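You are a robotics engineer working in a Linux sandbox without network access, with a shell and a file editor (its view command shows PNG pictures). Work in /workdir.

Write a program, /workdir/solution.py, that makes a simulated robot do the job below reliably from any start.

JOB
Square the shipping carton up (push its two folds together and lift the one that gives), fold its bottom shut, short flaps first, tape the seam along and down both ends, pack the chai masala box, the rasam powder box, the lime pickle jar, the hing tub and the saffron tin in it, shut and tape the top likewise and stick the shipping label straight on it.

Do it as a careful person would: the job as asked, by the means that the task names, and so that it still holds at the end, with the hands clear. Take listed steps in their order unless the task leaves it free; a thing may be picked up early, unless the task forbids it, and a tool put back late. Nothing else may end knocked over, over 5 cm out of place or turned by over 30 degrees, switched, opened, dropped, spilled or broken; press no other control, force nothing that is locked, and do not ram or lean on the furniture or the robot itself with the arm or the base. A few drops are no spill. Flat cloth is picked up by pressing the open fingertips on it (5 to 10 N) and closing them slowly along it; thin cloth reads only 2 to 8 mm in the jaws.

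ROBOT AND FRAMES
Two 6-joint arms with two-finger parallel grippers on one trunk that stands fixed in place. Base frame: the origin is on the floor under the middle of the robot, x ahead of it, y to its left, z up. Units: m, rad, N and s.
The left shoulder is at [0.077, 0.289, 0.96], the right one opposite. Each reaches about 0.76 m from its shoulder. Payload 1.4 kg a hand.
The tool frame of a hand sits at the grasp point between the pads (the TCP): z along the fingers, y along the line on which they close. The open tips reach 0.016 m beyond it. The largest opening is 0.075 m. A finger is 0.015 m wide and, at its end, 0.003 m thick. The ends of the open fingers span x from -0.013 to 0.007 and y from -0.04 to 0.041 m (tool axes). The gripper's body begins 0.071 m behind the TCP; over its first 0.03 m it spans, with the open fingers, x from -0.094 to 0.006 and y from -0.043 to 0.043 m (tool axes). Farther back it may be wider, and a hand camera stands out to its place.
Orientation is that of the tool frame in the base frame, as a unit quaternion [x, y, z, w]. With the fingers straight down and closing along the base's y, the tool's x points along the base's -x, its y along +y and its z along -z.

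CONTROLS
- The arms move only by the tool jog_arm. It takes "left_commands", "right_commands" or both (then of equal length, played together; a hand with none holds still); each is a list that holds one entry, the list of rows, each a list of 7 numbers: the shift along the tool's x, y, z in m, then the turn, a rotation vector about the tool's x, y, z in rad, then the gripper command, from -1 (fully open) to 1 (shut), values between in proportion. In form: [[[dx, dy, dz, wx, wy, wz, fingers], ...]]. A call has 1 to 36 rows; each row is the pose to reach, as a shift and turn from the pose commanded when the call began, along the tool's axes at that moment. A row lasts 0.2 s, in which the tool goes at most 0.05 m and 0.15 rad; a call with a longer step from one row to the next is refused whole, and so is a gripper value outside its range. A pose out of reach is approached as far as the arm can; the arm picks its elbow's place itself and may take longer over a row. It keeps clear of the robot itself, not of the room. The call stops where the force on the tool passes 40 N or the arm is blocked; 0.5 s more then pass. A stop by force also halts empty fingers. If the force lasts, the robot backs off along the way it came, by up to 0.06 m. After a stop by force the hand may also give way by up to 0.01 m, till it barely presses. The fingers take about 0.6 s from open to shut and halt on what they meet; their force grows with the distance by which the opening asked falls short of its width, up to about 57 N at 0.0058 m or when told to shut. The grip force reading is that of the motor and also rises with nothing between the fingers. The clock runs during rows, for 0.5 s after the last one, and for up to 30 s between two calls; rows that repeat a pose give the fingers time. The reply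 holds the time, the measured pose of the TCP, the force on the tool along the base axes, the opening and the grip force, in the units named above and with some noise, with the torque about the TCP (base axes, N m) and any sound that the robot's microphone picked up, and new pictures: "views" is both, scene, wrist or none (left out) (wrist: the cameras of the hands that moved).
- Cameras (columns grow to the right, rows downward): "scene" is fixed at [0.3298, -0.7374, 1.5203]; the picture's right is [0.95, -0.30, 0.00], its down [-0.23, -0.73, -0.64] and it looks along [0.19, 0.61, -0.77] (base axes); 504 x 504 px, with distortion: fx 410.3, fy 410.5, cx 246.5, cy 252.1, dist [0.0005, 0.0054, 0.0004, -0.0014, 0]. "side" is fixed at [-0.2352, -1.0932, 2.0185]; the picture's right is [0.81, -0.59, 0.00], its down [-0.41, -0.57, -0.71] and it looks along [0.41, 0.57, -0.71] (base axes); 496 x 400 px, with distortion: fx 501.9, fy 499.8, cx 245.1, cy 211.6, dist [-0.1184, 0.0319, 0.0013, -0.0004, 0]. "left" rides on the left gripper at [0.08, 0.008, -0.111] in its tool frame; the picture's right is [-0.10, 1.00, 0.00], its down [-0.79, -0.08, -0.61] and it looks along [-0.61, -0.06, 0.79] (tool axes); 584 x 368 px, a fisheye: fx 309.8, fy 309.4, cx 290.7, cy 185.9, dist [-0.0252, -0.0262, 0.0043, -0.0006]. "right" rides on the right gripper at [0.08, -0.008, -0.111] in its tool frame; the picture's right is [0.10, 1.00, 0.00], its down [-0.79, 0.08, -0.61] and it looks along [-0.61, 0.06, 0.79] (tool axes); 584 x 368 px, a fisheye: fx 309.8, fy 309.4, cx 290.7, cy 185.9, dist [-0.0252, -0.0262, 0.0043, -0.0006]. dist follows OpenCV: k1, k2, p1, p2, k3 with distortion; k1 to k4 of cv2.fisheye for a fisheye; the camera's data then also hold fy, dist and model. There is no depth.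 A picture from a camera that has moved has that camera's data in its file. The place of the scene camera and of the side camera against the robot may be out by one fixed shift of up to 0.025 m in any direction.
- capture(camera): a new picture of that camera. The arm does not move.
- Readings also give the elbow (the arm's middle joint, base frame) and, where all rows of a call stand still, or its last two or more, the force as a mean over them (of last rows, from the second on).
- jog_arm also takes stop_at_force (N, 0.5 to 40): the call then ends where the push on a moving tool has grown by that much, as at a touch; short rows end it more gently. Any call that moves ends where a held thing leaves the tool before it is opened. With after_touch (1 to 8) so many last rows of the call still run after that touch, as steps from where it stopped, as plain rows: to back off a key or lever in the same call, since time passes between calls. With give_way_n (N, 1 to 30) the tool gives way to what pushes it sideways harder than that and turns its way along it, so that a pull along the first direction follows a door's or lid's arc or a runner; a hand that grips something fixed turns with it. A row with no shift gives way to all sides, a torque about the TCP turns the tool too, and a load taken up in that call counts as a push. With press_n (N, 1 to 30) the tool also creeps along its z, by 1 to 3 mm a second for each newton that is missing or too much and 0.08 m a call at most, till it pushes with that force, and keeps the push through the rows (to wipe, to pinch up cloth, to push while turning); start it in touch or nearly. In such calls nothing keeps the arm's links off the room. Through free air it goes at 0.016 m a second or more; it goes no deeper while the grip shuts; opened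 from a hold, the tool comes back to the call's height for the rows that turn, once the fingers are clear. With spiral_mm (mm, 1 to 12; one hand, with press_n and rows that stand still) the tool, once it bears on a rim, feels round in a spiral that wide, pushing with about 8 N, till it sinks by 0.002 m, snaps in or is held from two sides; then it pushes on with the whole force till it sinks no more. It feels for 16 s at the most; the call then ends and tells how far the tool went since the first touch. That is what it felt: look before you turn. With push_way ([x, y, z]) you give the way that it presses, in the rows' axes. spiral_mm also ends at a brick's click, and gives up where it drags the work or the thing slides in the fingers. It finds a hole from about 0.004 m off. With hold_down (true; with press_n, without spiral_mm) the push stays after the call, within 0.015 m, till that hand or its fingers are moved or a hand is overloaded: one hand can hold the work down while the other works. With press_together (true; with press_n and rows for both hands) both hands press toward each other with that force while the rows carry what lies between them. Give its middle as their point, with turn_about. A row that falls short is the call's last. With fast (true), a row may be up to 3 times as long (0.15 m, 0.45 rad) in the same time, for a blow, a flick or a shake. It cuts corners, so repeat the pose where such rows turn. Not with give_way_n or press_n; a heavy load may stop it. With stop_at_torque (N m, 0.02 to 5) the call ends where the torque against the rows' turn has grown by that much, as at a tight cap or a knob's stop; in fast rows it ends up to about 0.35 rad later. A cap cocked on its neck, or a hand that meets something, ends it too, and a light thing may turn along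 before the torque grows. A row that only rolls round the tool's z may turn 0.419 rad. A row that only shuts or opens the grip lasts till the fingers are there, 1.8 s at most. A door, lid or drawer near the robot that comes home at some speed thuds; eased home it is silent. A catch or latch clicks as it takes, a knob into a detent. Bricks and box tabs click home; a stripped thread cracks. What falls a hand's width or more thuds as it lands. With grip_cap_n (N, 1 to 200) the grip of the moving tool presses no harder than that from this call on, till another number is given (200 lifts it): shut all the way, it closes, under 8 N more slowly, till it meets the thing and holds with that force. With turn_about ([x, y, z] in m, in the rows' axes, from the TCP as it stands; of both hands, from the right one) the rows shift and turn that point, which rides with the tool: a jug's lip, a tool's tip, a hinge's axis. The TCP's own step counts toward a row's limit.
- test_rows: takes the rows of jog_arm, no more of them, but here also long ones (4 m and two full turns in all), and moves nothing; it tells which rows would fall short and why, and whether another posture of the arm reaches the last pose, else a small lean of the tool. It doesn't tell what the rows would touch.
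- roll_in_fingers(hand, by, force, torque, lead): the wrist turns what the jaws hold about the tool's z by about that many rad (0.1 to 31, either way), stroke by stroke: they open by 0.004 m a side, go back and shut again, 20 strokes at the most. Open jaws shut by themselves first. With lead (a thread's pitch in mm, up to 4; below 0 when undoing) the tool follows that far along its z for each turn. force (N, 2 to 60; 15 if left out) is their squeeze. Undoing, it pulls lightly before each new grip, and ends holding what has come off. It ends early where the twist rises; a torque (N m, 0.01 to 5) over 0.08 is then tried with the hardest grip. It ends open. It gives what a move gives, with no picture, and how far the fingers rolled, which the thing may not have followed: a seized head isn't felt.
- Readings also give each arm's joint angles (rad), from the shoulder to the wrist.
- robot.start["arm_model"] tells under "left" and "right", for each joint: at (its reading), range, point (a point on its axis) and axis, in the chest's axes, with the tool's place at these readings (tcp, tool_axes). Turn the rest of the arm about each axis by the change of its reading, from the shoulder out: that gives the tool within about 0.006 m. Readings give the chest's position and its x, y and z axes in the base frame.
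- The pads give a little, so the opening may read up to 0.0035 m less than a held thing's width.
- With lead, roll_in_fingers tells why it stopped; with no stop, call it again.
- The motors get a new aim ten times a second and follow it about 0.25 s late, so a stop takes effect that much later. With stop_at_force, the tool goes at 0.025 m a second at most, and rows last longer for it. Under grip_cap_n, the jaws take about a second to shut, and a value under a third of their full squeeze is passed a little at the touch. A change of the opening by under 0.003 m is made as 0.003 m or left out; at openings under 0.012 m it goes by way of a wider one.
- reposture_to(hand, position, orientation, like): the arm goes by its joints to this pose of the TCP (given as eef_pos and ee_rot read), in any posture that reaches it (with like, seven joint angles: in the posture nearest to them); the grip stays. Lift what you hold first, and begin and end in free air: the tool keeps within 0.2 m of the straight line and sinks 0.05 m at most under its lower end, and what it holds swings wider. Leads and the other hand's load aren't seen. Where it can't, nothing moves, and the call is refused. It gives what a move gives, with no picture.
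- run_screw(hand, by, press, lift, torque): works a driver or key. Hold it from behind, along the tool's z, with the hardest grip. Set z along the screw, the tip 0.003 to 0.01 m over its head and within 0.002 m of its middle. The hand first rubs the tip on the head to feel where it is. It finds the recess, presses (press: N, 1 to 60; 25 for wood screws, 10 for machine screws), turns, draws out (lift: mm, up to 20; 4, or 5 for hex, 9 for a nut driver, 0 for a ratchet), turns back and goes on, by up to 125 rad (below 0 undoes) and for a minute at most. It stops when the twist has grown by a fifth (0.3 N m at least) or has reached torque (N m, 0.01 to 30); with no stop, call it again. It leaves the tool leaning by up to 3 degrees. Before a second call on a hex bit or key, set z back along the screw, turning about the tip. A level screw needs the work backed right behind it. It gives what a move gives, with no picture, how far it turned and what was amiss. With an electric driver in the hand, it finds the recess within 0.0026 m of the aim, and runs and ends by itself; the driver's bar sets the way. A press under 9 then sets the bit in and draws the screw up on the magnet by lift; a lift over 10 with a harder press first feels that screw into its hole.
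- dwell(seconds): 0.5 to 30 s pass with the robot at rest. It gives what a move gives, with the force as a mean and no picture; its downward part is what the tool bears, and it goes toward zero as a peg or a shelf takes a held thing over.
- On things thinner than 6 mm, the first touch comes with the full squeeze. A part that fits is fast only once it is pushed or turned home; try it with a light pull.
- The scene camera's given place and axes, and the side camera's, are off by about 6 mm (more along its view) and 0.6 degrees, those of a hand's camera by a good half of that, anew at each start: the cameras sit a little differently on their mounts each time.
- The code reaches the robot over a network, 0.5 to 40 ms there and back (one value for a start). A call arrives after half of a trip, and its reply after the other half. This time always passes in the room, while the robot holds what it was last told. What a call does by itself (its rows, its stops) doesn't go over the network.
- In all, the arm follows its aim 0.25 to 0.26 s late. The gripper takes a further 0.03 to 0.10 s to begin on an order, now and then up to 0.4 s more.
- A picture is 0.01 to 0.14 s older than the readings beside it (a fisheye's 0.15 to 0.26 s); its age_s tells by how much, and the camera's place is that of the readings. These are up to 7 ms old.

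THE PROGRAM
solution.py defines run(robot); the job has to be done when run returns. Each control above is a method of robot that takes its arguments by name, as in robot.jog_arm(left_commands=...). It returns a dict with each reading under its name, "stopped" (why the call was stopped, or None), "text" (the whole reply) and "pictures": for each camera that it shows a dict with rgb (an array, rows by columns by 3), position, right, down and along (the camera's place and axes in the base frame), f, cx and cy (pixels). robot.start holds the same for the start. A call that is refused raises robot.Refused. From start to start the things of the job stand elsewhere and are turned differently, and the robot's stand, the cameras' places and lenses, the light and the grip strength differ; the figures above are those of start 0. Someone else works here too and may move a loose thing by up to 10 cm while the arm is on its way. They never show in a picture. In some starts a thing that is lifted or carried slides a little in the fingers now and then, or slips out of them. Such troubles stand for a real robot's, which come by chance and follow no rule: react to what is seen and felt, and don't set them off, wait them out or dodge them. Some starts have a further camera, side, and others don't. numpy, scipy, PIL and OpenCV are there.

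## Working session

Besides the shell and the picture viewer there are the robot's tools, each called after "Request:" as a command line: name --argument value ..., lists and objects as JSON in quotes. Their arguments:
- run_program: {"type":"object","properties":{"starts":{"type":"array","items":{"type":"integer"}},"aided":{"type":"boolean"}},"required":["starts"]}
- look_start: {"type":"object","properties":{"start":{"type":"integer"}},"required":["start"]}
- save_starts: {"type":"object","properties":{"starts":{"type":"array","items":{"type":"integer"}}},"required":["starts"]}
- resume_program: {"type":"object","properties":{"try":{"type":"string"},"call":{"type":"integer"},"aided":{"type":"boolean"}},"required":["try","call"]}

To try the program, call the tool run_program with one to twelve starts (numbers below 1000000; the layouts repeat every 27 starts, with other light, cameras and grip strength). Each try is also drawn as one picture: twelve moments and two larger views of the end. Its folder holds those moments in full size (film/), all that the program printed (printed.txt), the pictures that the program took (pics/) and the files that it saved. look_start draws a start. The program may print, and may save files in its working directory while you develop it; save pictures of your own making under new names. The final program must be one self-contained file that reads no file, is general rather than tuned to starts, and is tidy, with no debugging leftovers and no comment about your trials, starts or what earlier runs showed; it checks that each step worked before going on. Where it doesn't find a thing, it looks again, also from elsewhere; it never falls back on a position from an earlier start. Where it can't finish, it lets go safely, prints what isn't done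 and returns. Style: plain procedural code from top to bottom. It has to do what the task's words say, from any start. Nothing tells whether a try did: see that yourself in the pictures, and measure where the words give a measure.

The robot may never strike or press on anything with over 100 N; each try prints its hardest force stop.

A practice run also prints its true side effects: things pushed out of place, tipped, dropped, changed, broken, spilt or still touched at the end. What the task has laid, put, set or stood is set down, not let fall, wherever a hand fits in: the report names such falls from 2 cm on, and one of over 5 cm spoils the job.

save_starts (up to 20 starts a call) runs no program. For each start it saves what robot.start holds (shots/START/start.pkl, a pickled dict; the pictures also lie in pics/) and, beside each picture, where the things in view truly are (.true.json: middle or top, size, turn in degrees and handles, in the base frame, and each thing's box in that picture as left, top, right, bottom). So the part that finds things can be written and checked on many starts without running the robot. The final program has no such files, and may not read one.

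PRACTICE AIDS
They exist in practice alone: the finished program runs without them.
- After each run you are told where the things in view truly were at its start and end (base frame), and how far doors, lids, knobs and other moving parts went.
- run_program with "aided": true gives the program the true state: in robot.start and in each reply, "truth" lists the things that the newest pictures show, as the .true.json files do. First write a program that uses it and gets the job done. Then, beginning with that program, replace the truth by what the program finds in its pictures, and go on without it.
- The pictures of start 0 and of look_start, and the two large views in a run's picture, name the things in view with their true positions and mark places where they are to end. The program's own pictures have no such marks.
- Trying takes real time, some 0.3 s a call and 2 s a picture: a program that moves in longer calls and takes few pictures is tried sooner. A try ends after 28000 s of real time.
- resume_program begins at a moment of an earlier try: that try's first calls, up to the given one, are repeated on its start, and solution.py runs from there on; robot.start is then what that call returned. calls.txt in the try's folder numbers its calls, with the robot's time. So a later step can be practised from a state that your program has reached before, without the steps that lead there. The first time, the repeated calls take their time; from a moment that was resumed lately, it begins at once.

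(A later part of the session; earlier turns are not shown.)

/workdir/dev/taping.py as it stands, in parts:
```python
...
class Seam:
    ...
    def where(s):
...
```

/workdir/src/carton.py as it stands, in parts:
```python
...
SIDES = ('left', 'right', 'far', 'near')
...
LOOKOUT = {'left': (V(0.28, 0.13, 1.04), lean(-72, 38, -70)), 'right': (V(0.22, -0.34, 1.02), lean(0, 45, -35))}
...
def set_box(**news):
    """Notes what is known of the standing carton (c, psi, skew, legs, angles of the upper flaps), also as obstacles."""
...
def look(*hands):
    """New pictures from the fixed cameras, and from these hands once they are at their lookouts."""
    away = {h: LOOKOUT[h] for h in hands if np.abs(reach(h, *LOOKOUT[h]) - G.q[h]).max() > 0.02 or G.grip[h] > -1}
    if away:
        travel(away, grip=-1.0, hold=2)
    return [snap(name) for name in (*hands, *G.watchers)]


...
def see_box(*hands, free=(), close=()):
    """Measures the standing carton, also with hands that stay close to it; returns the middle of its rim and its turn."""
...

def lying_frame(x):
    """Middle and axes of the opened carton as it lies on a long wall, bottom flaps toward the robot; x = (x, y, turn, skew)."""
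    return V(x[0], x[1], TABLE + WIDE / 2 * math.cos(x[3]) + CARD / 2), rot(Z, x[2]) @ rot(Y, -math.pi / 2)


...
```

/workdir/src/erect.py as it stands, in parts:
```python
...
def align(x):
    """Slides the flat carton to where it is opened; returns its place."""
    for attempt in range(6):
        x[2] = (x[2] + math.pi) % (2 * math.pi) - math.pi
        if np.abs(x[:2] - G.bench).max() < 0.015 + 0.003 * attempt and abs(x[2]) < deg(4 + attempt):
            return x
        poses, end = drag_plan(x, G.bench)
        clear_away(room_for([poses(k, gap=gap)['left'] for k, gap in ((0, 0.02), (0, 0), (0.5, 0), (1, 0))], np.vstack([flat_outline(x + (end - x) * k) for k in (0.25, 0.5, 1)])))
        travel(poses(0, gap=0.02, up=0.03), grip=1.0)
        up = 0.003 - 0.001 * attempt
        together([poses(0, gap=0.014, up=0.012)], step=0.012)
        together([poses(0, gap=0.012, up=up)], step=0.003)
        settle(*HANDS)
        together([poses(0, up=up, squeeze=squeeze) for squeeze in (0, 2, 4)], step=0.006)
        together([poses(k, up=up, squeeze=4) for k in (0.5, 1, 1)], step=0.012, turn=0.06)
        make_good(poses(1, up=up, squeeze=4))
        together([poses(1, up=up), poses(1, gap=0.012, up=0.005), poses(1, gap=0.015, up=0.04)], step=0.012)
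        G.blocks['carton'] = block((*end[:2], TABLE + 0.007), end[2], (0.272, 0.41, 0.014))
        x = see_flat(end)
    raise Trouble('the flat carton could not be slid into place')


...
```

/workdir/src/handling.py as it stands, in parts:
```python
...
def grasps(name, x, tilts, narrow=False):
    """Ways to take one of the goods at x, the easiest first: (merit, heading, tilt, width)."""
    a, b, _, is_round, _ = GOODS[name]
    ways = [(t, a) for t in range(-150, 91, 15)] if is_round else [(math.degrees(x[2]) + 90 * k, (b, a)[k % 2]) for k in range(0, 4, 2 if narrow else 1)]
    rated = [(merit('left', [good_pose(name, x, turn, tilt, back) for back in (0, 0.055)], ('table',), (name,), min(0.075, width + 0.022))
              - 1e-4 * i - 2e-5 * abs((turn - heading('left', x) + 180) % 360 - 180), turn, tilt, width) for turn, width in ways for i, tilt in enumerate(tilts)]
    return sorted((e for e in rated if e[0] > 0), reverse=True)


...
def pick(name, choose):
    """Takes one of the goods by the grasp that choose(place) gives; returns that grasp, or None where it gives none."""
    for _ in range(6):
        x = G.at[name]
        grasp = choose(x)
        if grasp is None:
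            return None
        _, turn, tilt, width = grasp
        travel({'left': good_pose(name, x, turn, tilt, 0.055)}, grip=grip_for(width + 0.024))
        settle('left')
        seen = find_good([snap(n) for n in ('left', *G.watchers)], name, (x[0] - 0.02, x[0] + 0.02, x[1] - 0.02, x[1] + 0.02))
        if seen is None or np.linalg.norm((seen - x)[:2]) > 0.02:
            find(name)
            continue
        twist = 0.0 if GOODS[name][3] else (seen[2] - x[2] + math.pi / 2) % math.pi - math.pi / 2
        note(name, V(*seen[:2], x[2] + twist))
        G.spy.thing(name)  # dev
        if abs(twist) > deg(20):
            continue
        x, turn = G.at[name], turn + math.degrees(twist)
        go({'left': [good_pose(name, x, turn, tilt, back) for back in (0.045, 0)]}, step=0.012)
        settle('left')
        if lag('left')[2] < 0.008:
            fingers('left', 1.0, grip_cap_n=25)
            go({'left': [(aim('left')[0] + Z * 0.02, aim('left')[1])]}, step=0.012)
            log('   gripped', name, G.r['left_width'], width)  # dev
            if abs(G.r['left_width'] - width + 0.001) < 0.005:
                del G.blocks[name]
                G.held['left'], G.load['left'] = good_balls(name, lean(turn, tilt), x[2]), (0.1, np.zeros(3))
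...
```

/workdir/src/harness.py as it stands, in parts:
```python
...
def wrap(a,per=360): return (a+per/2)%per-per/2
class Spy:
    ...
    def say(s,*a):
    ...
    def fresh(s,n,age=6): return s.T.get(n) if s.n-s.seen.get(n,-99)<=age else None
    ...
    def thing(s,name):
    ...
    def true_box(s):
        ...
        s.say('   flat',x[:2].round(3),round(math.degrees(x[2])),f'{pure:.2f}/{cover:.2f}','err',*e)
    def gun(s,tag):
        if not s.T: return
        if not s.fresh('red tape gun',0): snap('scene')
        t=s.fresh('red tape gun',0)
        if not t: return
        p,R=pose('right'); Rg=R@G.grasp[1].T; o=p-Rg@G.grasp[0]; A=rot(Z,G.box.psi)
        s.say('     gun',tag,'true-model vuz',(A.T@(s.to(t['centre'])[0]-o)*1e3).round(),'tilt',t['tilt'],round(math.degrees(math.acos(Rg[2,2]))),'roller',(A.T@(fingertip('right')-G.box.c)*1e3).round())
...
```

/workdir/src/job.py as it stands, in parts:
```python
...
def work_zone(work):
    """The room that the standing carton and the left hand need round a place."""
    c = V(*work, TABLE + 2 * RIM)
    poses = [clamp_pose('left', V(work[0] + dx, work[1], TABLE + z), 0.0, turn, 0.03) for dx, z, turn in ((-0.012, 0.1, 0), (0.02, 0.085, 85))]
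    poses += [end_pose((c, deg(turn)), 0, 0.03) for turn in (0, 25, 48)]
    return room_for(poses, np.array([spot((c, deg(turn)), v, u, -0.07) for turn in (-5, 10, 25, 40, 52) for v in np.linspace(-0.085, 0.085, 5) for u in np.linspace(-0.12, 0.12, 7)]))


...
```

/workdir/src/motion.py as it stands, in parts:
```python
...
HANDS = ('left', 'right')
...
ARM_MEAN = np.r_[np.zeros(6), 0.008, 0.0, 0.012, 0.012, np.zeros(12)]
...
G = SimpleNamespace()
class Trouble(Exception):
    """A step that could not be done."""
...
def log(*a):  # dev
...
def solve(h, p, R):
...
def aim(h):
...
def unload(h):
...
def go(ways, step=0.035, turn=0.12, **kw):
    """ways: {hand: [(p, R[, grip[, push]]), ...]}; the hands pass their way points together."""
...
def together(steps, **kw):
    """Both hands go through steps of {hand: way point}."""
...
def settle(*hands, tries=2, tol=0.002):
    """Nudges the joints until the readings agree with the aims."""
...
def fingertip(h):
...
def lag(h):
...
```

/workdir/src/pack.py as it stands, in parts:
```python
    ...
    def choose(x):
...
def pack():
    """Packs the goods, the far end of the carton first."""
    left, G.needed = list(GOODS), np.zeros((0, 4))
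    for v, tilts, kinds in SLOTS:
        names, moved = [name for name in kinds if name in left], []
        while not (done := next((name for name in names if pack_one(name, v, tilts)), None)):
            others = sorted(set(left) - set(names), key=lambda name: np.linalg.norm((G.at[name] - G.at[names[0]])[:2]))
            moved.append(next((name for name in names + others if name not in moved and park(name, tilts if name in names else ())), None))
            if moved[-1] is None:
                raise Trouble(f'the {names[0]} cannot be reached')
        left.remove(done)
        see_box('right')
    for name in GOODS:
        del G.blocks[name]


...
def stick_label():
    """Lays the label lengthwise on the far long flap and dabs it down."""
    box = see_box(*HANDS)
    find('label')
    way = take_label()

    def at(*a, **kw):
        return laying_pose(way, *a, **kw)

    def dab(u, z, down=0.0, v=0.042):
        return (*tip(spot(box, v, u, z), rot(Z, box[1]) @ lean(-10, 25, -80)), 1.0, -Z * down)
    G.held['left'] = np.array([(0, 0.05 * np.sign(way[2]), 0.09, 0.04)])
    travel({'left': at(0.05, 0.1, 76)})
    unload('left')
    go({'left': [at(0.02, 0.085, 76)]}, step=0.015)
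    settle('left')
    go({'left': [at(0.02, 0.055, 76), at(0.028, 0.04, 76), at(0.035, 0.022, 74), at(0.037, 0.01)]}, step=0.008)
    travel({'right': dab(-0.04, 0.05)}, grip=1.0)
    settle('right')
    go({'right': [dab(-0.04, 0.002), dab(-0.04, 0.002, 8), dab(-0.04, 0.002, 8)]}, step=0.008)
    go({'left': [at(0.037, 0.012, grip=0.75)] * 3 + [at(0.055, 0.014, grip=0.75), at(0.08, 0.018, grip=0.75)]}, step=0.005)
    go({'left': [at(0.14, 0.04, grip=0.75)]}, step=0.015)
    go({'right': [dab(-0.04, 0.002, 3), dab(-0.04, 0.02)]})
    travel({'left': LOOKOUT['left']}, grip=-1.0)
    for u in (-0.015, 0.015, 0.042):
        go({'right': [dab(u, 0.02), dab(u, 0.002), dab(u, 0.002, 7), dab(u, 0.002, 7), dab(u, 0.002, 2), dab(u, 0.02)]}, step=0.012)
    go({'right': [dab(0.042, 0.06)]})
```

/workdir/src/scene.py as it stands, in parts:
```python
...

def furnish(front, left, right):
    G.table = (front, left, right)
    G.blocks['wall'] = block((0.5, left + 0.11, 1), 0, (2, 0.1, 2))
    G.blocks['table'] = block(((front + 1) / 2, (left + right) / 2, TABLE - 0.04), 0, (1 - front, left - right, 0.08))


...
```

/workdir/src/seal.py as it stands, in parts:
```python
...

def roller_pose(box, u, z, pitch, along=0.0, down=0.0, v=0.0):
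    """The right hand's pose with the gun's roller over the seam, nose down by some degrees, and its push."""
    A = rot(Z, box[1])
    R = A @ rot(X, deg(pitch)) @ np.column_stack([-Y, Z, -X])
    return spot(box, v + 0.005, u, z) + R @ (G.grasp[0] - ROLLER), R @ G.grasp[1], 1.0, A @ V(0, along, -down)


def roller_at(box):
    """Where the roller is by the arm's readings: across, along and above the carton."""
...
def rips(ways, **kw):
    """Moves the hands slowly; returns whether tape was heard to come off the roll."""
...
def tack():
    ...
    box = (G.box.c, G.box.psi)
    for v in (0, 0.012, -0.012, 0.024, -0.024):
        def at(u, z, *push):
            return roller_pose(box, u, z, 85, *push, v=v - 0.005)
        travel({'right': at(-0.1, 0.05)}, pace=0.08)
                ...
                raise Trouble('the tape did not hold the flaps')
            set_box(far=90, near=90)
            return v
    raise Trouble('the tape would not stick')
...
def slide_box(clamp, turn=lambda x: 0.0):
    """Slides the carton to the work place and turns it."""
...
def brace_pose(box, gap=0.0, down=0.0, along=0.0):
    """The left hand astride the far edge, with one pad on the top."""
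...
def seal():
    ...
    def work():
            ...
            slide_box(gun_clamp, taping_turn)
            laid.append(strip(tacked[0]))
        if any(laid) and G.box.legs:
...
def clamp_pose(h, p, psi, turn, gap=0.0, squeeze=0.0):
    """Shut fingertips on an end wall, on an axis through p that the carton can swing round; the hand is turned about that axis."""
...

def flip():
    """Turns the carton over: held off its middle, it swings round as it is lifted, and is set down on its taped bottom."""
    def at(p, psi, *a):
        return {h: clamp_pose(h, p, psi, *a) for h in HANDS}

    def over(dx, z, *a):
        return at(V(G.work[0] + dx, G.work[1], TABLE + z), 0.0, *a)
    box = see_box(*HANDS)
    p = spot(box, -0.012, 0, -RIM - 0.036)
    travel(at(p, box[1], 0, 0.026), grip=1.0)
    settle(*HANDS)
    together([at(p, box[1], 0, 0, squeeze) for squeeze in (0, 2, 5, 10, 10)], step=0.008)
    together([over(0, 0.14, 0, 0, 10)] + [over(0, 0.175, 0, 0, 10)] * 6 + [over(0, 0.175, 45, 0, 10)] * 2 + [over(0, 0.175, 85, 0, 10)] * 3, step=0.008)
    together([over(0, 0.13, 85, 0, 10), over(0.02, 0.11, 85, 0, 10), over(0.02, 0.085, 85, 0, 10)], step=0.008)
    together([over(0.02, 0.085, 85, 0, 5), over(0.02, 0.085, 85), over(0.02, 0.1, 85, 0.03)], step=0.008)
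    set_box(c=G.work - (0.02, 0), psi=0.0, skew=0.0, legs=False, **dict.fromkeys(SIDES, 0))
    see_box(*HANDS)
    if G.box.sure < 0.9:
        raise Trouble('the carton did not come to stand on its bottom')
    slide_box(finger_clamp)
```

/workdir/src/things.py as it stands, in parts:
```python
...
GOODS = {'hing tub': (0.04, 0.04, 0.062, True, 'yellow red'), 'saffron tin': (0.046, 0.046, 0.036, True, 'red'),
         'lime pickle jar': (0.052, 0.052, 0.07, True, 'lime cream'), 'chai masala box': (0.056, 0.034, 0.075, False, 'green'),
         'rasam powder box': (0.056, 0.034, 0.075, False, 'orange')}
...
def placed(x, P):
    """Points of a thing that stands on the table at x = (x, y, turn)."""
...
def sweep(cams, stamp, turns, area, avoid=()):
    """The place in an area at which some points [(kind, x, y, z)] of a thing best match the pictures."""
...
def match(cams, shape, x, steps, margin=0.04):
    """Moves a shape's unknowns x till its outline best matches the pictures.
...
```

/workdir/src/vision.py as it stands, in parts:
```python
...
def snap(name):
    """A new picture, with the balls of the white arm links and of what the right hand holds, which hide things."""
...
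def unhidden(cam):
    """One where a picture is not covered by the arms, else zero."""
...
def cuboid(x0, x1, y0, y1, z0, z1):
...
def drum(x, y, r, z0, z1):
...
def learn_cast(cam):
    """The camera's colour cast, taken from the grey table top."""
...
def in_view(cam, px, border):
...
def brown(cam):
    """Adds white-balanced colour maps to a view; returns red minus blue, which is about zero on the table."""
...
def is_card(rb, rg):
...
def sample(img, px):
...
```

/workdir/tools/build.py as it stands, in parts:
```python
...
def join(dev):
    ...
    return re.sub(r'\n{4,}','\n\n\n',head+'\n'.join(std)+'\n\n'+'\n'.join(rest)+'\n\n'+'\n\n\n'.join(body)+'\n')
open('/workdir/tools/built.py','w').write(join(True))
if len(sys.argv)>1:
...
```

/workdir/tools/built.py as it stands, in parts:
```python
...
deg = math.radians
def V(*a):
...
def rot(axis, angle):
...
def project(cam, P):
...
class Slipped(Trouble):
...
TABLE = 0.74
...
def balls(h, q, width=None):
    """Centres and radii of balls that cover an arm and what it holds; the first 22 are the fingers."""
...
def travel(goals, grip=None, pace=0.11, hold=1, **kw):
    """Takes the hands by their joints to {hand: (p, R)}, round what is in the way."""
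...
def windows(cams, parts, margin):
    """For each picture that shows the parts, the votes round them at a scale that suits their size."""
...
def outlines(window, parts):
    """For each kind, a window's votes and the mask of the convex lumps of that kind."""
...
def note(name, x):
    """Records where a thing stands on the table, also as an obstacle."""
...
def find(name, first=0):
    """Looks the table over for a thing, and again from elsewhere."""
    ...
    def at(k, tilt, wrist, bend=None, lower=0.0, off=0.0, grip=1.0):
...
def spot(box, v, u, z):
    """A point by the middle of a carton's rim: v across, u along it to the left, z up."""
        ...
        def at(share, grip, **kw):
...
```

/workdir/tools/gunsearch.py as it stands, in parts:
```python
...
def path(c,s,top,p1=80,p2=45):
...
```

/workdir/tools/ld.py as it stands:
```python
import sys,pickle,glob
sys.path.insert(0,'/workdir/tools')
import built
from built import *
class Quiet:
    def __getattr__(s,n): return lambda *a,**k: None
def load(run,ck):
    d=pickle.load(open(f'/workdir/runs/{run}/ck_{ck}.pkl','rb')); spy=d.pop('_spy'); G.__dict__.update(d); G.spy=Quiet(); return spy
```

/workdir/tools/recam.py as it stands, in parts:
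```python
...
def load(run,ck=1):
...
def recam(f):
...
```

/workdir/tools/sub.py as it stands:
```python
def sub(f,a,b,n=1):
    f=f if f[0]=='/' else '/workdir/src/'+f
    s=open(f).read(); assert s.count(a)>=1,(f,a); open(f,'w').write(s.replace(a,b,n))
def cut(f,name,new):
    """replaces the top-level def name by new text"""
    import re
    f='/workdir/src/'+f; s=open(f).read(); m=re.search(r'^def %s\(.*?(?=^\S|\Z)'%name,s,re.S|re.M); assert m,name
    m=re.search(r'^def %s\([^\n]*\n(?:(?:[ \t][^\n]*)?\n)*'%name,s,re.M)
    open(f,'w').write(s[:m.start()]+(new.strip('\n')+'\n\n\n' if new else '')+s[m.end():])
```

```bash
cd /workdir; cat tools/t_hover.py; grep -h "err \(chai\|rasam\)" runs/098_start*/log.txt | grep -v "\[-\?[0-9][0-9][0-9]\." | awk '{print $1,$4,$(NF-4),$(NF-3),$(NF-2)}' | tr '\n' ';' | cut -c1-1500
```

```text
from recam import *
cases=[('094_start10',57,'chai masala box',(.2995,-.0385)),('094_start10',74,'chai masala box',(.2995,-.0385)),('094_start10',96,'chai masala box',(.2995,-.0385)),('094_start10',111,'chai masala box',(.2995,-.0385)),
('094_start1',336,'saffron tin',(.459,.146)),('094_start1',390,'saffron tin',(.459,.146)),('094_start1',404,'saffron tin',(.459,.146))]
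for run,n,name,x in cases:
    load(run); G.at.pop(name); fs=sorted(glob.glob(f'/workdir/runs/{run}/pics/*.png')); i=[k for k,f in enumerate(fs) if f.endswith(f'/{n:03d}_left.png')][0]
    cams=[recam(f) for f in fs[i:i+3]]
    arms=np.column_stack(whole('left',cams[0]['q']))[-9:]
    for c in cams: c['arms']=arms
    G.say=lambda *a: print(run,n,*a)
    find_good(cams,name,(x[0]-.02,x[0]+.02,x[1]-.02,x[1]+.02))
[25 chai 5. -2.] 3;[25 rasam 5. -1.] 2;[25 chai 2. -3.] 3;[25 rasam 6. -2.] 1;[68 chai 2. -3.] 1;[36 rasam [-44. 786.] 2;[25 chai 6. -2.] -5;[25 rasam 7. -1.] 1;[54 chai [3. 1.] 6;[25 chai 1. -2.] -8;[25 rasam 3. -3.] 1;[109 chai 1. -2.] 1;[25 chai 3. -1.] -4;[25 rasam 7. -4.] -2;[49 chai 4. -2.] 1;[339 chai 8. -5.] -1;[362 rasam 7. -2.] -2;[25 chai [4. 0.] -7;[25 rasam 6. -2.] -1;[49 chai [-1. 7.] 48;[55 chai [6. 3.] -2;[61 chai [6. 4.] -63;[67 chai [5. 3.] 1;[73 chai [7. 5.] -61;[79 chai [5. 4.] 0;[25 chai 3. -3.] 1;[25 rasam 4. -2.] 1;[363 chai -5. -19.] 19;[394 chai 4. -0.] 1;[415 rasam [3. 1.] 0;
```

```bash
cd /workdir; cat > /tmp/e.py <<'E'
import sys; sys.path.insert(0,'/workdir/tools')
from sub import *
cut('things.py','find_good','''
def good_shape(name):
    a, b, high, is_round, hues = GOODS[name]
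    body = drum(0, 0, a / 2, 0, high) if is_round else cuboid(-a / 2, a / 2, -b / 2, b / 2, 0, high)
    return lambda x: {hues + ' / drab': [placed(x, body)]}


def fit_good(cams, name, x, turns):
    """Place (x, y, turn) of one of the goods near x, starting from each of some turns; None if it is not there."""
    fits = [match(cams, good_shape(name), (*x[:2], t), (0.008, 0.008, 0.0 if GOODS[name][3] else 0.16 * len(turns)), 0.02) for t in turns]
    x, pure, full = max(fits, key=lambda e: e[1] + e[2])
    log('   found', name, x.round(4), round(pure, 2), round(full, 2))  # dev
    return x if pure > 0.65 and full > 0.4 else None


def find_good(cams, name):
    """Place (x, y, turn) of one of the goods, or None."""
    _, _, high, is_round, hues = GOODS[name]
    kind = hues + ' / drab'
    own = hues.split()[0] + ' / drab red yellow'
    stamp = [(kind, x, y, high * 0.5) for x, y in ((0.012, 0), (-0.012, 0), (0, 0.012), (0, -0.012))] + [(kind, 0, 0, high * 0.9), (kind, 0, 0, high * 0.1)]
    stamp += [(own, 0, 0, high * (0.95 if 'lime' in own else 0.2))] * 4
    avoid = [(*G.at[n][:2], 0.03) for n in GOODS if n != name and n in G.at]
    avoid += [(*placed(G.at['gun'], V(x, -0.01, 0))[:2], 0.06) for x in (-0.12, -0.05, 0.04) if 'gun' in G.at]
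    return fit_good(cams, name, sweep(cams, stamp, [0], (0.2, 0.85, -0.35, 0.46), avoid), [0] if is_round else [0, 1.05, 2.1])
''')
E
python3 /tmp/e.py; python3 tools/build.py; ls runs/098_start7/pics | grep left.png | tr '\n' ' '; ls runs/098_start2/pics | grep left.png | tr '\n' ' ' | cut -c150-400
```

```text
000_left.png 002_left.png 003_left.png 005_left.png 007_left.png 008_left.png 010_left.png 011_left.png 013_left.png 014_left.png 021_left.png 025_left.png 028_left.png 057_left.png 064_left.png 071_left.png 078_left.png 085_left.png 092_left.png ft.png 028_left.png 055_left.png 063_left.png 079_left.png 081_left.png 084_left.png 090_left.png 094_left.png 097_left.png 099_left.png 105_left.png 109_left.png 112_left.png 114_left.png 120_left.png 124_left.png 127_left.png 129_left.png 135_left.p
```

```bash
cd /workdir; cat > /tmp/a.py <<'E'
import sys; sys.path.insert(0,'/workdir/tools')
from recam import *
# no checkpoint for start 7: nominal arm, casts from the start pictures
load('098_start9',1)
run='098_start7'; G.arm={h:ARM_MEAN.copy() for h in HANDS}; G.fixed={}
fs=sorted(glob.glob(f'/workdir/runs/{run}/pics/*.png'))
for n in ('left','scene'): learn_cast(recam(f'/workdir/runs/{run}/pics/000_{n}.png'))
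G.say=print
for n in (57,71,85):
    c=recam(f'/workdir/runs/{run}/pics/{n:03d}_left.png')
    fit_good([c],'chai masala box',V(.3752,.0214,3.03),[3.03])
    fit_good([c],'chai masala box',V(.3752,.0214,3.03),[0,1.05,2.1])
E
python3 /tmp/a.py; python3 tools/m.py 2 /workdir/runs/098_start7/pics/057_left.png /workdir/runs/098_start2/pics/063_left.png
```

```text
   found chai masala box [0.3548 0.0282 3.1554] 0.68 0.31
   found chai masala box [ 0.3571  0.0565 -1.5195] 0.81 0.25
   found chai masala box [0.3518 0.0587 2.4869] 0.61 0.24
   found chai masala box [ 0.3597  0.0621 -1.2921] 0.8 0.24
   found chai masala box [0.358  0.0324 3.3253] 0.65 0.24
   found chai masala box [0.3586 0.0641 1.9146] 0.82 0.22
2 (368, 1168, 3)
```

View /workdir/v/a.png

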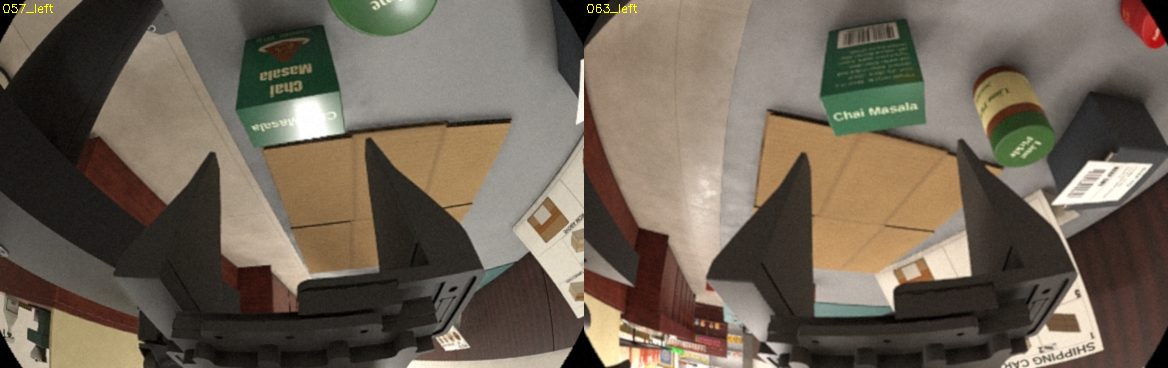

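```bash
cd /workdir; cat > /tmp/e.py <<'E'
import sys; sys.path.insert(0,'/workdir/tools')
from sub import *
sub('handling.py',"""              - 1e-4 * i - 2e-5""","""              - 0.008 * (width > b) - 1e-4 * i - 2e-5""")
sub('handling.py',"""    for _ in range(6):
        x = G.at[name]
        grasp = choose(x)""","""    confirmed = False
    for _ in range(6):
        x = G.at[name]
        grasp = choose(x)""")
sub('handling.py',"""        seen = find_good([snap(n) for n in ('left', *G.watchers)], name, (x[0] - 0.02, x[0] + 0.02, x[1] - 0.02, x[1] + 0.02))
        if seen is None or np.linalg.norm((seen - x)[:2]) > 0.02:
            find(name)
            continue
        twist = 0.0 if GOODS[name][3] else (seen[2] - x[2] + math.pi / 2) % math.pi - math.pi / 2
        note(name, V(*seen[:2], x[2] + twist))
        G.spy.thing(name)  # dev
        if abs(twist) > deg(20):
            continue
        x, turn = G.at[name], turn + math.degrees(twist)
""","""        seen = fit_good([snap(n) for n in ('left', *G.watchers)], name, x, [x[2]])
        if seen is not None and np.linalg.norm((seen - x) * (1, 1, 0.05)) < 0.018:
            twist = 0.0 if GOODS[name][3] else (seen[2] - x[2]) * 0.6
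            x, turn = V(*seen[:2], x[2] + twist), turn + math.degrees(twist)
            note(name, x)
            G.spy.thing(name)  # dev
        elif not confirmed:
            confirmed = np.linalg.norm((find(name) - x)[:2]) < 0.008
            continue
        confirmed = False
""")

sub('carton.py',"""    return [snap(name) for name in (*hands, *G.watchers)]
""","""    G.cams = [snap(name) for name in (*hands, *G.watchers)]
    if hands: log('   lookout', *((lag(h) * 1000).round() for h in hands)) if max(np.linalg.norm(lag(h)) for h in hands) > 0.007 else 0  # dev
    return G.cams
""")
sub('carton.py',"""def lying_frame(x):""",'''def tape_seen(way):
    """What the last look showed at some distances along the seam from its middle and on down the end walls: tape (1), bare card (-1) or neither."""
    A, u = rot(Z, G.box.psi), np.clip(way, -0.122, 0.122)
    P = G.box.c + np.stack(np.broadcast_arrays(V(-0.045, -0.012, 0.012, 0.045)[:, None], u, 0.002 - np.abs(way - u)), -1) @ A.T
    out = np.where((way == u)[:, None], Z, np.sign(u)[:, None] * (A @ Y))
    tape, bare = np.zeros((2, len(way)), bool)
    for cam in G.cams:
        brown(cam)
        px, to = project(cam, P), cam['p'] - P[1]
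        rb, rg = sample(cam['rb'], px), sample(cam['rg'], px)
        card = is_card(rb, rg) & in_view(cam, px, 2) & (sample(unhidden(cam), px) > 0.9)
        shown = card[0] & card[3] & ((to * out).sum(1) > 0.2 * np.linalg.norm(to, axis=1))
        more = rb[1:3].max(0) - np.maximum(rb[0], rb[3])
        tape, bare = tape | (shown & (more > 0.13)), bare | (shown & card[1] & card[2])
    return np.where(tape, 1, -1 * bare)


def lying_frame(x):''')

sub('seal.py',"def roller_pose(","""# The tape sticks only near the seam; these shifts across it are tried in turn.
SEARCH = V(0, 0.011, -0.011, 0.022, -0.022)
# How far the roller goes down the end walls, and the places along the seam at which the tape is looked for.
LEG, TRACK = 0.04, np.r_[-0.158, -0.146, -0.134, np.linspace(-0.11, 0.11, 19), 0.134, 0.146, 0.158]


def roller_pose(""")
sub('seal.py',"spot(box, v + 0.005, u, z)","spot(box, v, u, z)")
sub('seal.py',"""    for v in (0, 0.012, -0.012, 0.024, -0.024):
        def at(u, z, *push):
            return roller_pose(box, u, z, 85, *push, v=v - 0.005)""","""    for v in SEARCH:
        def at(u, z, *push):
            return roller_pose(box, u, z, 85, *push, v=v)""")
sub('seal.py',"""            set_box(far=90, near=90)
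            return v""","""            set_box(far=90, near=90)
            return True""")
cut('seal.py','strip','''
def roll_wall(box, s, start, end, pitch, guess):
    """Rolls over the left (1) or right (-1) end wall, farther to the side each time till the tape sticks. Returns where across it did, or None."""
    for side in guess + SEARCH:
        def at(u, z, push, trim=np.zeros(3)):
            return {'right': roller_pose(box, s * u, z + trim[2], pitch, -s * push, v=side + trim[0]), 'left': brace_pose(box, 0, 18, s * push * 0.35)}
        together([at(0.143, start, 0)], step=0.012)
        settle('right', tol=0.004)
        G.heard, trim = '', np.zeros(3)
        together([at(0.134, start, push) for push in (1, 3.5, 6)], step=0.006)
        for z in (start, end):
            together([at(0.134, z, 8, trim)] * 2, step=0.006)
            G.spy.gun('leg')  # dev
            off = V(side, 0, z) - roller_at(box) * (1, 0, 1)
            if np.abs(off).max() > 0.004:
                trim = np.clip(trim + off, -0.012, 0.012)
                together([at(0.134, z, 8, trim)] * 2, step=0.004)
                G.spy.gun('leg trimmed')  # dev
        firm = s * roller_at(box)[1] > 0.105
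        together([at(0.134, end, 4, trim), at(0.136, end, 0), at(0.144, end, 0)], step=0.008)
        if not firm:
            break
        if 'rip' in G.heard:
            return side
    return None


def roll_top(box, side):
    """Takes the tape over the right edge, along the seam and over the left edge; returns whether it came off the roll all the way."""
    def at(*a, trim=0.0):
        return roller_pose(box, *a, v=side + trim)
    go({'right': [at(-0.142, 0.033, 76)]}, step=0.012)
    settle('right', tol=0.004)
    go({'right': [at(-0.098, 0.033, 75), at(-0.094, 0.014, 74), at(-0.094, 0.014, 74, 0, 5), at(-0.094, 0.014, 74, 0, 9)]}, step=0.008)
    trim = 0.0
    for u, pitch in ((-0.03, 68), (0.04, 57), (0.116, 42)):
        G.spy.gun('top')  # dev
        trim = np.clip(trim + 0.7 * (side - roller_at(box)[0]), -0.012, 0.012)
        if roller_at(box)[2] < 0.002 or not rips({'right': [at(u, 0.014, pitch, 1, 9, trim=trim)]}):
            return False
    go({'right': [at(0.116, 0.014, 42, 0, 4, trim=trim), at(0.118, 0.022, 40), at(0.147, 0.022, 40)]}, step=0.008)
    return True


def strip():
    """One strip of tape up the right end, along the seam and down the left end, while the left hand holds the carton. Returns whether it is down."""
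    box = (G.box.c, G.box.psi)

    def at(*a):
        return roller_pose(box, *a)
    travel({'left': brace_pose(box, 0.03)}, grip=-1.0)
    settle('left')
    G.point['left'] = V(0, -0.0375, 0.016)
    go({'left': [brace_pose(box, 0.002)] + [brace_pose(box, 0, down) for down in (6, 12, 18, 18)]}, step=0.01)
    travel({'right': at(-0.155, -LEG, 84)}, pace=0.08)
    side = roll_wall(box, -1, -LEG, -0.012, 84, 0.0)
    laid = side is not None and roll_top(box, 1.3 * side) and roll_wall(box, 1, -0.012, -LEG, 40, 1.3 * side) is not None
    u = roller_at(box)[1]
    u, pitch = u + 0.012 * np.sign(u), np.interp(u, (-0.14, 0.14), (80, 48))
    go({'right': [(*aim('right'), 1.0, 0 * Z), at(u, max(-0.03, roller_at(box)[2] + 0.01), pitch), at(u, 0.09, max(70, pitch))]}, step=0.015)
    go({'left': [brace_pose(box, 0, 12), brace_pose(box, 0, 6), brace_pose(box), brace_pose(box, 0.04)]}, step=0.02)
    unload('left')
    travel({'left': LOOKOUT['left']})
    go({'right': [at(min(u, 0), 0.07, 70), at(-0.17, 0.06, 70)]}, step=0.025)
    see_box('left')
    log('   laid', laid, ''.join(' +-'[k] for k in tape_seen(np.arange(-0.19, 0.191, 0.01))), ''.join(' +-'[k] for k in tape_seen(TRACK)))  # dev
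    return laid and (tape_seen(TRACK) < 0).sum() < 2
''')
sub('seal.py',"laid.append(strip(tacked[0]))","laid.append(strip())")
cut('seal.py','flip','''
def flip():
    """Turns the carton over: held near its open end, it swings round as it is lifted, and is set down on its taped bottom."""
    def at(p, psi, *a):
        return {h: clamp_pose(h, p, psi, *a) for h in HANDS}

    def over(dx, z, *a):
        return at(V(G.work[0] + dx, G.work[1], TABLE + z), 0.0, *a)
    box = see_box(*HANDS)
    for across, high in ((-0.012, 0.089), (-0.01, 0.096), (-0.016, 0.092)):
        p = V(*spot(box, across, 0, 0)[:2], TABLE + high)
        travel(at(p, box[1], 0, 0.026), grip=1.0)
        settle(*HANDS)
        together([at(p, box[1], 0, 0, squeeze) for squeeze in (0, 2, 5, 10, 10)], step=0.008)
        log('   clamp', *(((fingertip(h) - p) * 1000).round() for h in HANDS))  # dev
        together([over(-0.012, 0.14, 0, 0, 10)] + [over(-0.012, 0.175, turn, 0, 10) for turn in (0, 0, 0, 0, 0, 0, 45, 45, 85, 85, 85)], step=0.008)
        together([over(-0.012, 0.135, 85, 0, 10), over(0.008, 0.118, 85, 0, 10), over(0.02, 0.097, 85, 0, 10)], step=0.008)
        together([over(0.02, 0.097, 85, 0, 5), over(0.02, 0.097, 85), over(0.02, 0.11, 85, 0.03)], step=0.008)
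        set_box(c=G.work, psi=0.0, skew=0.0, legs=False, **dict.fromkeys(SIDES, 0))
        box = see_box(*HANDS)
        log('   legs', tape_seen(V(-0.215, -0.205, -0.195, 0.195, 0.205, 0.215)))  # dev
        if G.box.sure > 0.9 and tape_seen(V(-0.215, -0.205, -0.195, 0.195, 0.205, 0.215)).sum() > 0:
            return slide_box(finger_clamp)
    raise Trouble('the carton did not come to stand on its bottom')
''')
sub('job.py',"((-0.012, 0.1, 0), (0.02, 0.085, 85))","((-0.012, 0.089, 0), (0.02, 0.097, 85))")
sub('pack.py',"""    go({'right': [dab(0.042, 0.06)]})""","""    go({'right': [dab(0.042, 0.06)]})
    see_box(*HANDS)  # dev
    G.spy.label()  # dev""")
sub('harness.py',"    def gun(s,tag):","""    def label(s):
        t=s.fresh('shipping label'); c,psi=s.true_box() if s.T else (None,None)
        if t and c is not None:
            p,y=s.to(t['centre'],t['yaw']); s.say('     label vuz',((p-c)@rot(Z,deg(psi))*1e3).round(),'turn',round(wrap(y-psi,90),1),'tilt',t['tilt'])
    def gun(s,tag):""")
E
python3 /tmp/e.py; python3 tools/build.py; cat > /tmp/a.py <<'E'
import sys; sys.path.insert(0,'/workdir/tools')
from ld import *
for run,ns in (('098_start37',(196,224,245,257,266,463,490,502)),('098_start9',(224,259,281,293)),('098_start0',(230,268,373))):
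    load(run,4)
    for n in ns:
        d=pickle.load(open(f'runs/{run}/d_box_{n}.pkl','rb')); set_box(**d['best'][0]); G.cams=d['cams']
        print(run,n,'['+''.join(' +-'[k] for k in tape_seen(np.arange(-0.22,0.221,0.01)))+']','['+''.join(' +-'[k] for k in tape_seen(TRACK))+']',[c['name'] for c in G.cams])
load('098_start37',5)
for h in HANDS:
    for x in (0.41,0.44,0.47):
        for z,turn in ((0.089,0),(0.1,0),(0.175,0),(0.175,85),(0.097,85)):
            e=clamp_pose(h,V(x-0.012,-0.14,TABLE+z),0.0,turn); q,m=solve(h,*e[:2]); P,r=balls(h,q,0.0)
            print(h[0],x,z,turn,round(m,2),round((P[:,2]-r).min()-TABLE,3),end=' | ')
        print()
E
python3 /tmp/a.py
```

```text
098_start37 196 [---------++++++++++++++++--------------------] [---+++++++++++-----------] ['left', 'scene', 'side']
098_start37 224 [----++++++  +++++++++++++++++++++++++++++----] [+++ +++++++++++++++++++++] ['left', 'scene', 'side']
098_start37 245 [---+++++++++++++++++++++++++++++++++++++-----] [+++++++++++++++++++++++++] ['left', 'right', 'scene', 'side']
098_start37 257 [++++++---------------------------------+++++ ] [-------------------------] ['left', 'right', 'scene', 'side']
098_start37 266 [ +++++-----------+---+-++-+------------+++++ ] [--------+----+-----------] ['left', 'right', 'scene', 'side']
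098_start37 463 [ +++++---++++++++++++++----------------+     ] [---++++++++++------------] ['left', 'scene', 'side']
098_start37 490 [++++++++++ +++++++++++++++++++++++++++++     ] [+++++++++++++++++++++++++] ['left', 'scene', 'side']
098_start37 502 [++++++++++++++++++++++++++++++++++++++++     ] [+++++++++++++++++++++++++] ['left', 'right', 'scene', 'side']
098_start9 224 [-----     --+++++++++++++--------------------] [   -+++++++++++----------] ['left', 'scene', 'side']
098_start9 259 [-----++++++++++++++++++++++++++++++++++------] [+++++++++++++++++++++++++] ['left', 'scene', 'side']
098_start9 281 [-----++++++++++++++++++++++++++++++++++------] [+++++++++++++++++++++++++] ['left', 'right', 'scene', 'side']
098_start9 293 [------------------+-+-+--++++++++++--------- ] [--------+-+-+--+++++++---] ['left', 'right', 'scene', 'side']
098_start0 230 [--------  --+++++++++++++--------------------] [-- -++++++++++-----------] ['left', 'scene', 'side']
098_start0 268 [-----+    +++++++++++++++++++++--------------] [  +++++++++++++++++------] ['left', 'scene', 'side']
098_start0 373 [---++++++ +++++++++++++++++++++--------------] [++ ++++++++++++++++------] ['left', 'scene', 'side']
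l 0.41 0.089 0 0.17 0.073 | l 0.41 0.1 0 0.23 0.084 | l 0.41 0.175 0 0.46 0.159 | l 0.41 0.175 85 0.38 0.171 | l 0.41 0.097 85 0.64 0.093 | 
l 0.44 0.089 0 0.26 0.073 | l 0.44 0.1 0 0.3 0.084 | l 0.44 0.175 0 0.55 0.159 | l 0.44 0.175 85 0.22 0.171 | l 0.44 0.097 85 0.5 0.093 | 
l 0.47 0.089 0 0.34 0.073 | l 0.47 0.1 0 0.38 0.084 | l 0.47 0.175 0 0.66 0.159 | l 0.47 0.175 85 -0.11 0.171 | l 0.47 0.097 85 0.32 0.093 | 
r 0.41 0.089 0 0.28 0.05 | r 0.41 0.1 0 0.28 0.061 | r 0.41 0.175 0 0.28 0.136 | r 0.41 0.175 85 0.12 0.165 | r 0.41 0.097 85 0.37 0.087 | 
r 0.44 0.089 0 0.32 0.05 | r 0.44 0.1 0 0.32 0.061 | r 0.44 0.175 0 0.32 0.136 | r 0.44 0.175 85 0.07 0.165 | r 0.44 0.097 85 0.31 0.087 | 
r 0.47 0.089 0 0.36 0.05 | r 0.47 0.1 0 0.36 0.061 | r 0.47 0.175 0 0.36 0.136 | r 0.47 0.175 85 0.0 0.165 | r 0.47 0.097 85 0.23 0.087 | 
```

```bash
cd /workdir; cat > /tmp/e.py <<'E'
import sys; sys.path.insert(0,'/workdir/tools')
from sub import *
sub('scene.py',"def furnish(",'''def recheck(names):
    """Looks anew for those of some goods that the last look showed to be gone from their places."""
    for name in names:
        parts = good_shape(name)(G.at[name])
        said = np.concatenate([[0]] + [crop[mask > 0] / w[2] ** 2 for w in windows(G.cams, parts, 0.0) for crop, mask in outlines(w, parts)])
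        if said.sum() < -20:
            log('   gone', name, said.sum(), np.abs(said).sum())  # dev
            find(name)


def furnish(''')
sub('erect.py',"""    for attempt in range(6):
        x[2] =""","""    for attempt in range(6):
        recheck(GOODS)
        x[2] =""")
sub('pack.py',"""        names, moved =""","""        recheck(left)
        names, moved =""")
E
python3 /tmp/e.py; python3 tools/build.py; cat tools/dry.py | cut -c1-200
```

```text
"""Kinematic dry run over layouts: dry.py [layouts]; reports the least joint margin and room per stage."""
import sys,os,json,glob,inspect; sys.path.insert(0,'/workdir/tools')
import built as B
from built import *
def truth(s):
    T={}
    for f in glob.glob(f'/workdir/shots/{s}/pics/*.true.json'):
        for t in json.load(open(f))['things']: T[t['name']]=t
    return T
class Quiet:
    def __getattr__(s,n): return lambda *a,**k: None
def dry(s,verbose=False,last=99):
    T=truth(s); st=pickle.load(open(f'/workdir/shots/{s}/start.pkl','rb')); G.__dict__.clear(); begin(SimpleNamespace(start=st)); G.r=dict(G.r); G.spy=Quiet(); G.watchers=[]; out=[]; worst={}; rows=[0
    G.say=lambda *a: (out.append(' '.join(map(str,a))) if verbose or 'route' in str(a[0]) and a[2]>.005 or 'clear' in a[0] else None)
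    b,l=T['shipping carton back wall'],T['shipping carton left wall']; u=unit((V(*l['centre'])-V(*b['centre']))*V(1,1,0)); flat=V(*(V(*b['centre'])+u*.085)[:2],math.atan2(u[1],u[0])-math.pi/2)
    def fdrive(track,again=0,**kw):
        who=[f.function for f in inspect.stack(0) if f.filename.endswith('built.py') and f.function not in('go','together','travel','fingers','settle','ease','rips','press','<genexpr>')][0]
        for h,tr in track.items():
            for e in tr[::2]+tr[-1:]:
                q=e[0]; G.grip[h]=e[1]; p,R=place_of(h,q); m=min((q-LIM[:,0]).min(),(LIM[:,1]-q).min(),q[2]-.24017); P,r=balls(h,q)
                near={n:gaps(P[22*(n in('table','feeder','label')):],r[22*(n in('table','feeder','label')):],[bl]).min() for n,bl in G.blocks.items() if n[:5] not in('wall ','flap ','carto') and not(n
                o=other(h); M=whole(o,track[o][min(len(track[o])-1,[id(x) for x in tr].index(id(e)))][0] if o in track else G.q[o]); near['mate']=(np.linalg.norm(P[:,None]-M[0],axis=2)-r[:,None]-M[1])
                n=min(near,key=near.get); w=worst.setdefault((stage[0],who,h[0]),[9,9,'',''])
                if m<w[0]: w[0]=m; w[3]=f'j{np.argmin(np.minimum(q-LIM[:,0]-V(0,0,.205,0,0,0),LIM[:,1]-q))+1}'+(f' {q.round(2)} {p.round(3)}' if 'Q' in os.environ else '')
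                if near[n]<w[1]: w[1:3]=near[n],n
            G.q[h]=tr[-1][0]
        rows[0]+=len(tr)+2.5; G.heard+='rip'
        w=getattr(G,'want',.0215); G.r.update(left_width=w if who in('pick','put') else .003,right_width=.0215 if who=='take_gun' else .003,left_grasp_force=58,right_grasp_force=58)
        return True
    B.drive=fdrive; B.pose=aim; B.settle=lambda *a,**k:None; B.dwell=lambda t:None; B.snap=lambda n:None
    def cal():
        G.empty={h:45 for h in HANDS}; G.q={h:solve(h,*LOOKOUT[h])[0] for h in HANDS}; return flat
    B.calibrate=cal
    edge=EDGE.get(s%27,(.3,.4,-.76,.72))
    B.find_edge=lambda c,ax,lo,hi,al: edge[0] if ax==0 else edge[1] if lo>0 else edge[2]
    B.find_leaflet=lambda c: V(edge[3],-.22,0)
    def thing(c,n,*a):
        G.cur=n
        if n in G.at: return G.at[n]
        t=T.get({'gun':'red tape gun','label':'shipping label'}.get(n,n)) or dict(centre=(flat[0],flat[1]-.32),yaw=10)
        return V(*t['centre'][:2],deg(wrap(t['yaw']+90*(n=='label'))))
    B.spot_thing=B.find_good=thing; B.find_label=lambda c,*a: G.at['label']; B.match=lambda c,sh,x,*a:(x,1,1)
    def sflat(g):
        look(*HANDS); G.blocks['carton']=block((*g[:2],TABLE+.007),g[2],(.272,.41,.014)); return V(*g)
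    def sbox(*hands,free=(),close=()):
        look(*hands); G.box.sure=1
        for k in free:
            if k in('far','near') : G.box.flaps[k]=90
        return set_box()
    B.see_flat=sflat; B.see_box=sbox; B.see_lying=lambda g:(look(*HANDS) and g,1)
    ocrack,opick=ORIG; B.crack=lambda *a: ocrack(*a) or True
    def fpick(name,choose):
        def ch(x):
            g=choose(x); G.cur=name
            if g: G.want=g[3]-.001
            return g
        return opick(name,ch)
    B.pick=fpick; stage=[0]
    def fplaces():
        OP()
        if 'WORK' in os.environ: G.work=V(*eval(os.environ['WORK']))
    B.choose_places=fplaces
    def freach(h,p,R):
        q=OR(h,p,R)
        if G.eased>EE:
            who=[f.function for f in inspect.stack(0) if f.filename.endswith('built.py') and f.function not in('go','together','travel','fingers','settle','ease','rips','press','<genexpr>','<dictcomp>
            k=f'{stage[0]}:{who}/{h[0]}'; eased[k]=max(eased.get(k,0),G.eased)
        return q
    B.roller_at=lambda box:(aim('right')[0]+aim('right')[1]@G.point['right']-box[0])@rot(Z,box[1])
    B.reach=freach; eased={}
    try:
        for i,(n,f) in enumerate(STEPS[:last+1]): stage[0]=i; f()
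    except Trouble as e: out.append(f'TROUBLE {e} '+str({n[:4]:G.at[n].round(2).tolist() for n in (*GOODS,'label')}))
    bad=[f'{k[0]}:{k[1]}/{k[2]}'+(f' m{v[0]:.2f}{v[3]}' if v[0]<MM else '')+(f' {v[2]}{v[1]*1e3:.0f}' if v[1]<GG else '') for k,v in worst.items() if v[0]<MM or v[1]<GG]
    print(s,vars(G).get('bench'),vars(G).get('work'),f'{rows[0]*.2:.0f}s','|',', '.join(bad),'| eased',' '.join(f'{k}={v}' for k,v in eased.items())); [print('     ',o) for o in out]
ORIG=(B.crack,B.pick); OP=B.choose_places; OR=B.reach; EE=int(os.environ.get('EE',2)); MM=float(os.environ.get('MM',.085)); GG=float(os.environ.get('GG',.002))
EDGE=pickle.load(open('/workdir/data/edges.pkl','rb')) if os.path.exists('/workdir/data/edges.pkl') else {}
if __name__=='__main__':
    for s in map(int,sys.argv[1:]): dry(s,'V' in os.environ,int(os.environ.get('LAST',99)))
```

```bash
cd /workdir; sed -i "s|    B.spot_thing=B.find_good=thing;|    B.fit_good=lambda c,n,x,t:x; B.recheck=lambda n:None; B.tape_seen=lambda w:np.ones(len(w),int); B.spot_thing=B.find_good=thing;|" tools/dry.py; (python3 tools/dry.py 2 > /tmp/d2.txt 2>&1 &) ; python3 tools/dry.py 7 | cut -c1-900; sleep 5; cut -c1-900 /tmp/d2.txt
```

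```text
7 [ 0.42 -0.3 ] [ 0.44 -0.14] 712s | 9:take_label/l m0.05j6 | eased 3:fold_short/r=5 5:flip/r=3
         clear 0.01858400203430885 0.053762295664382995
2 [ 0.47 -0.22] [ 0.445 -0.14 ] 723s | 6:put/l hing tub0 | eased 3:fold_short/r=5 5:flip/r=3
         clear 0.020329183784629536 0.0924157581674173
```

```bash
cd /workdir; python3 tools/build.py "last=8,watch=(1,3,5,7)"
```

```text
(no output)
```

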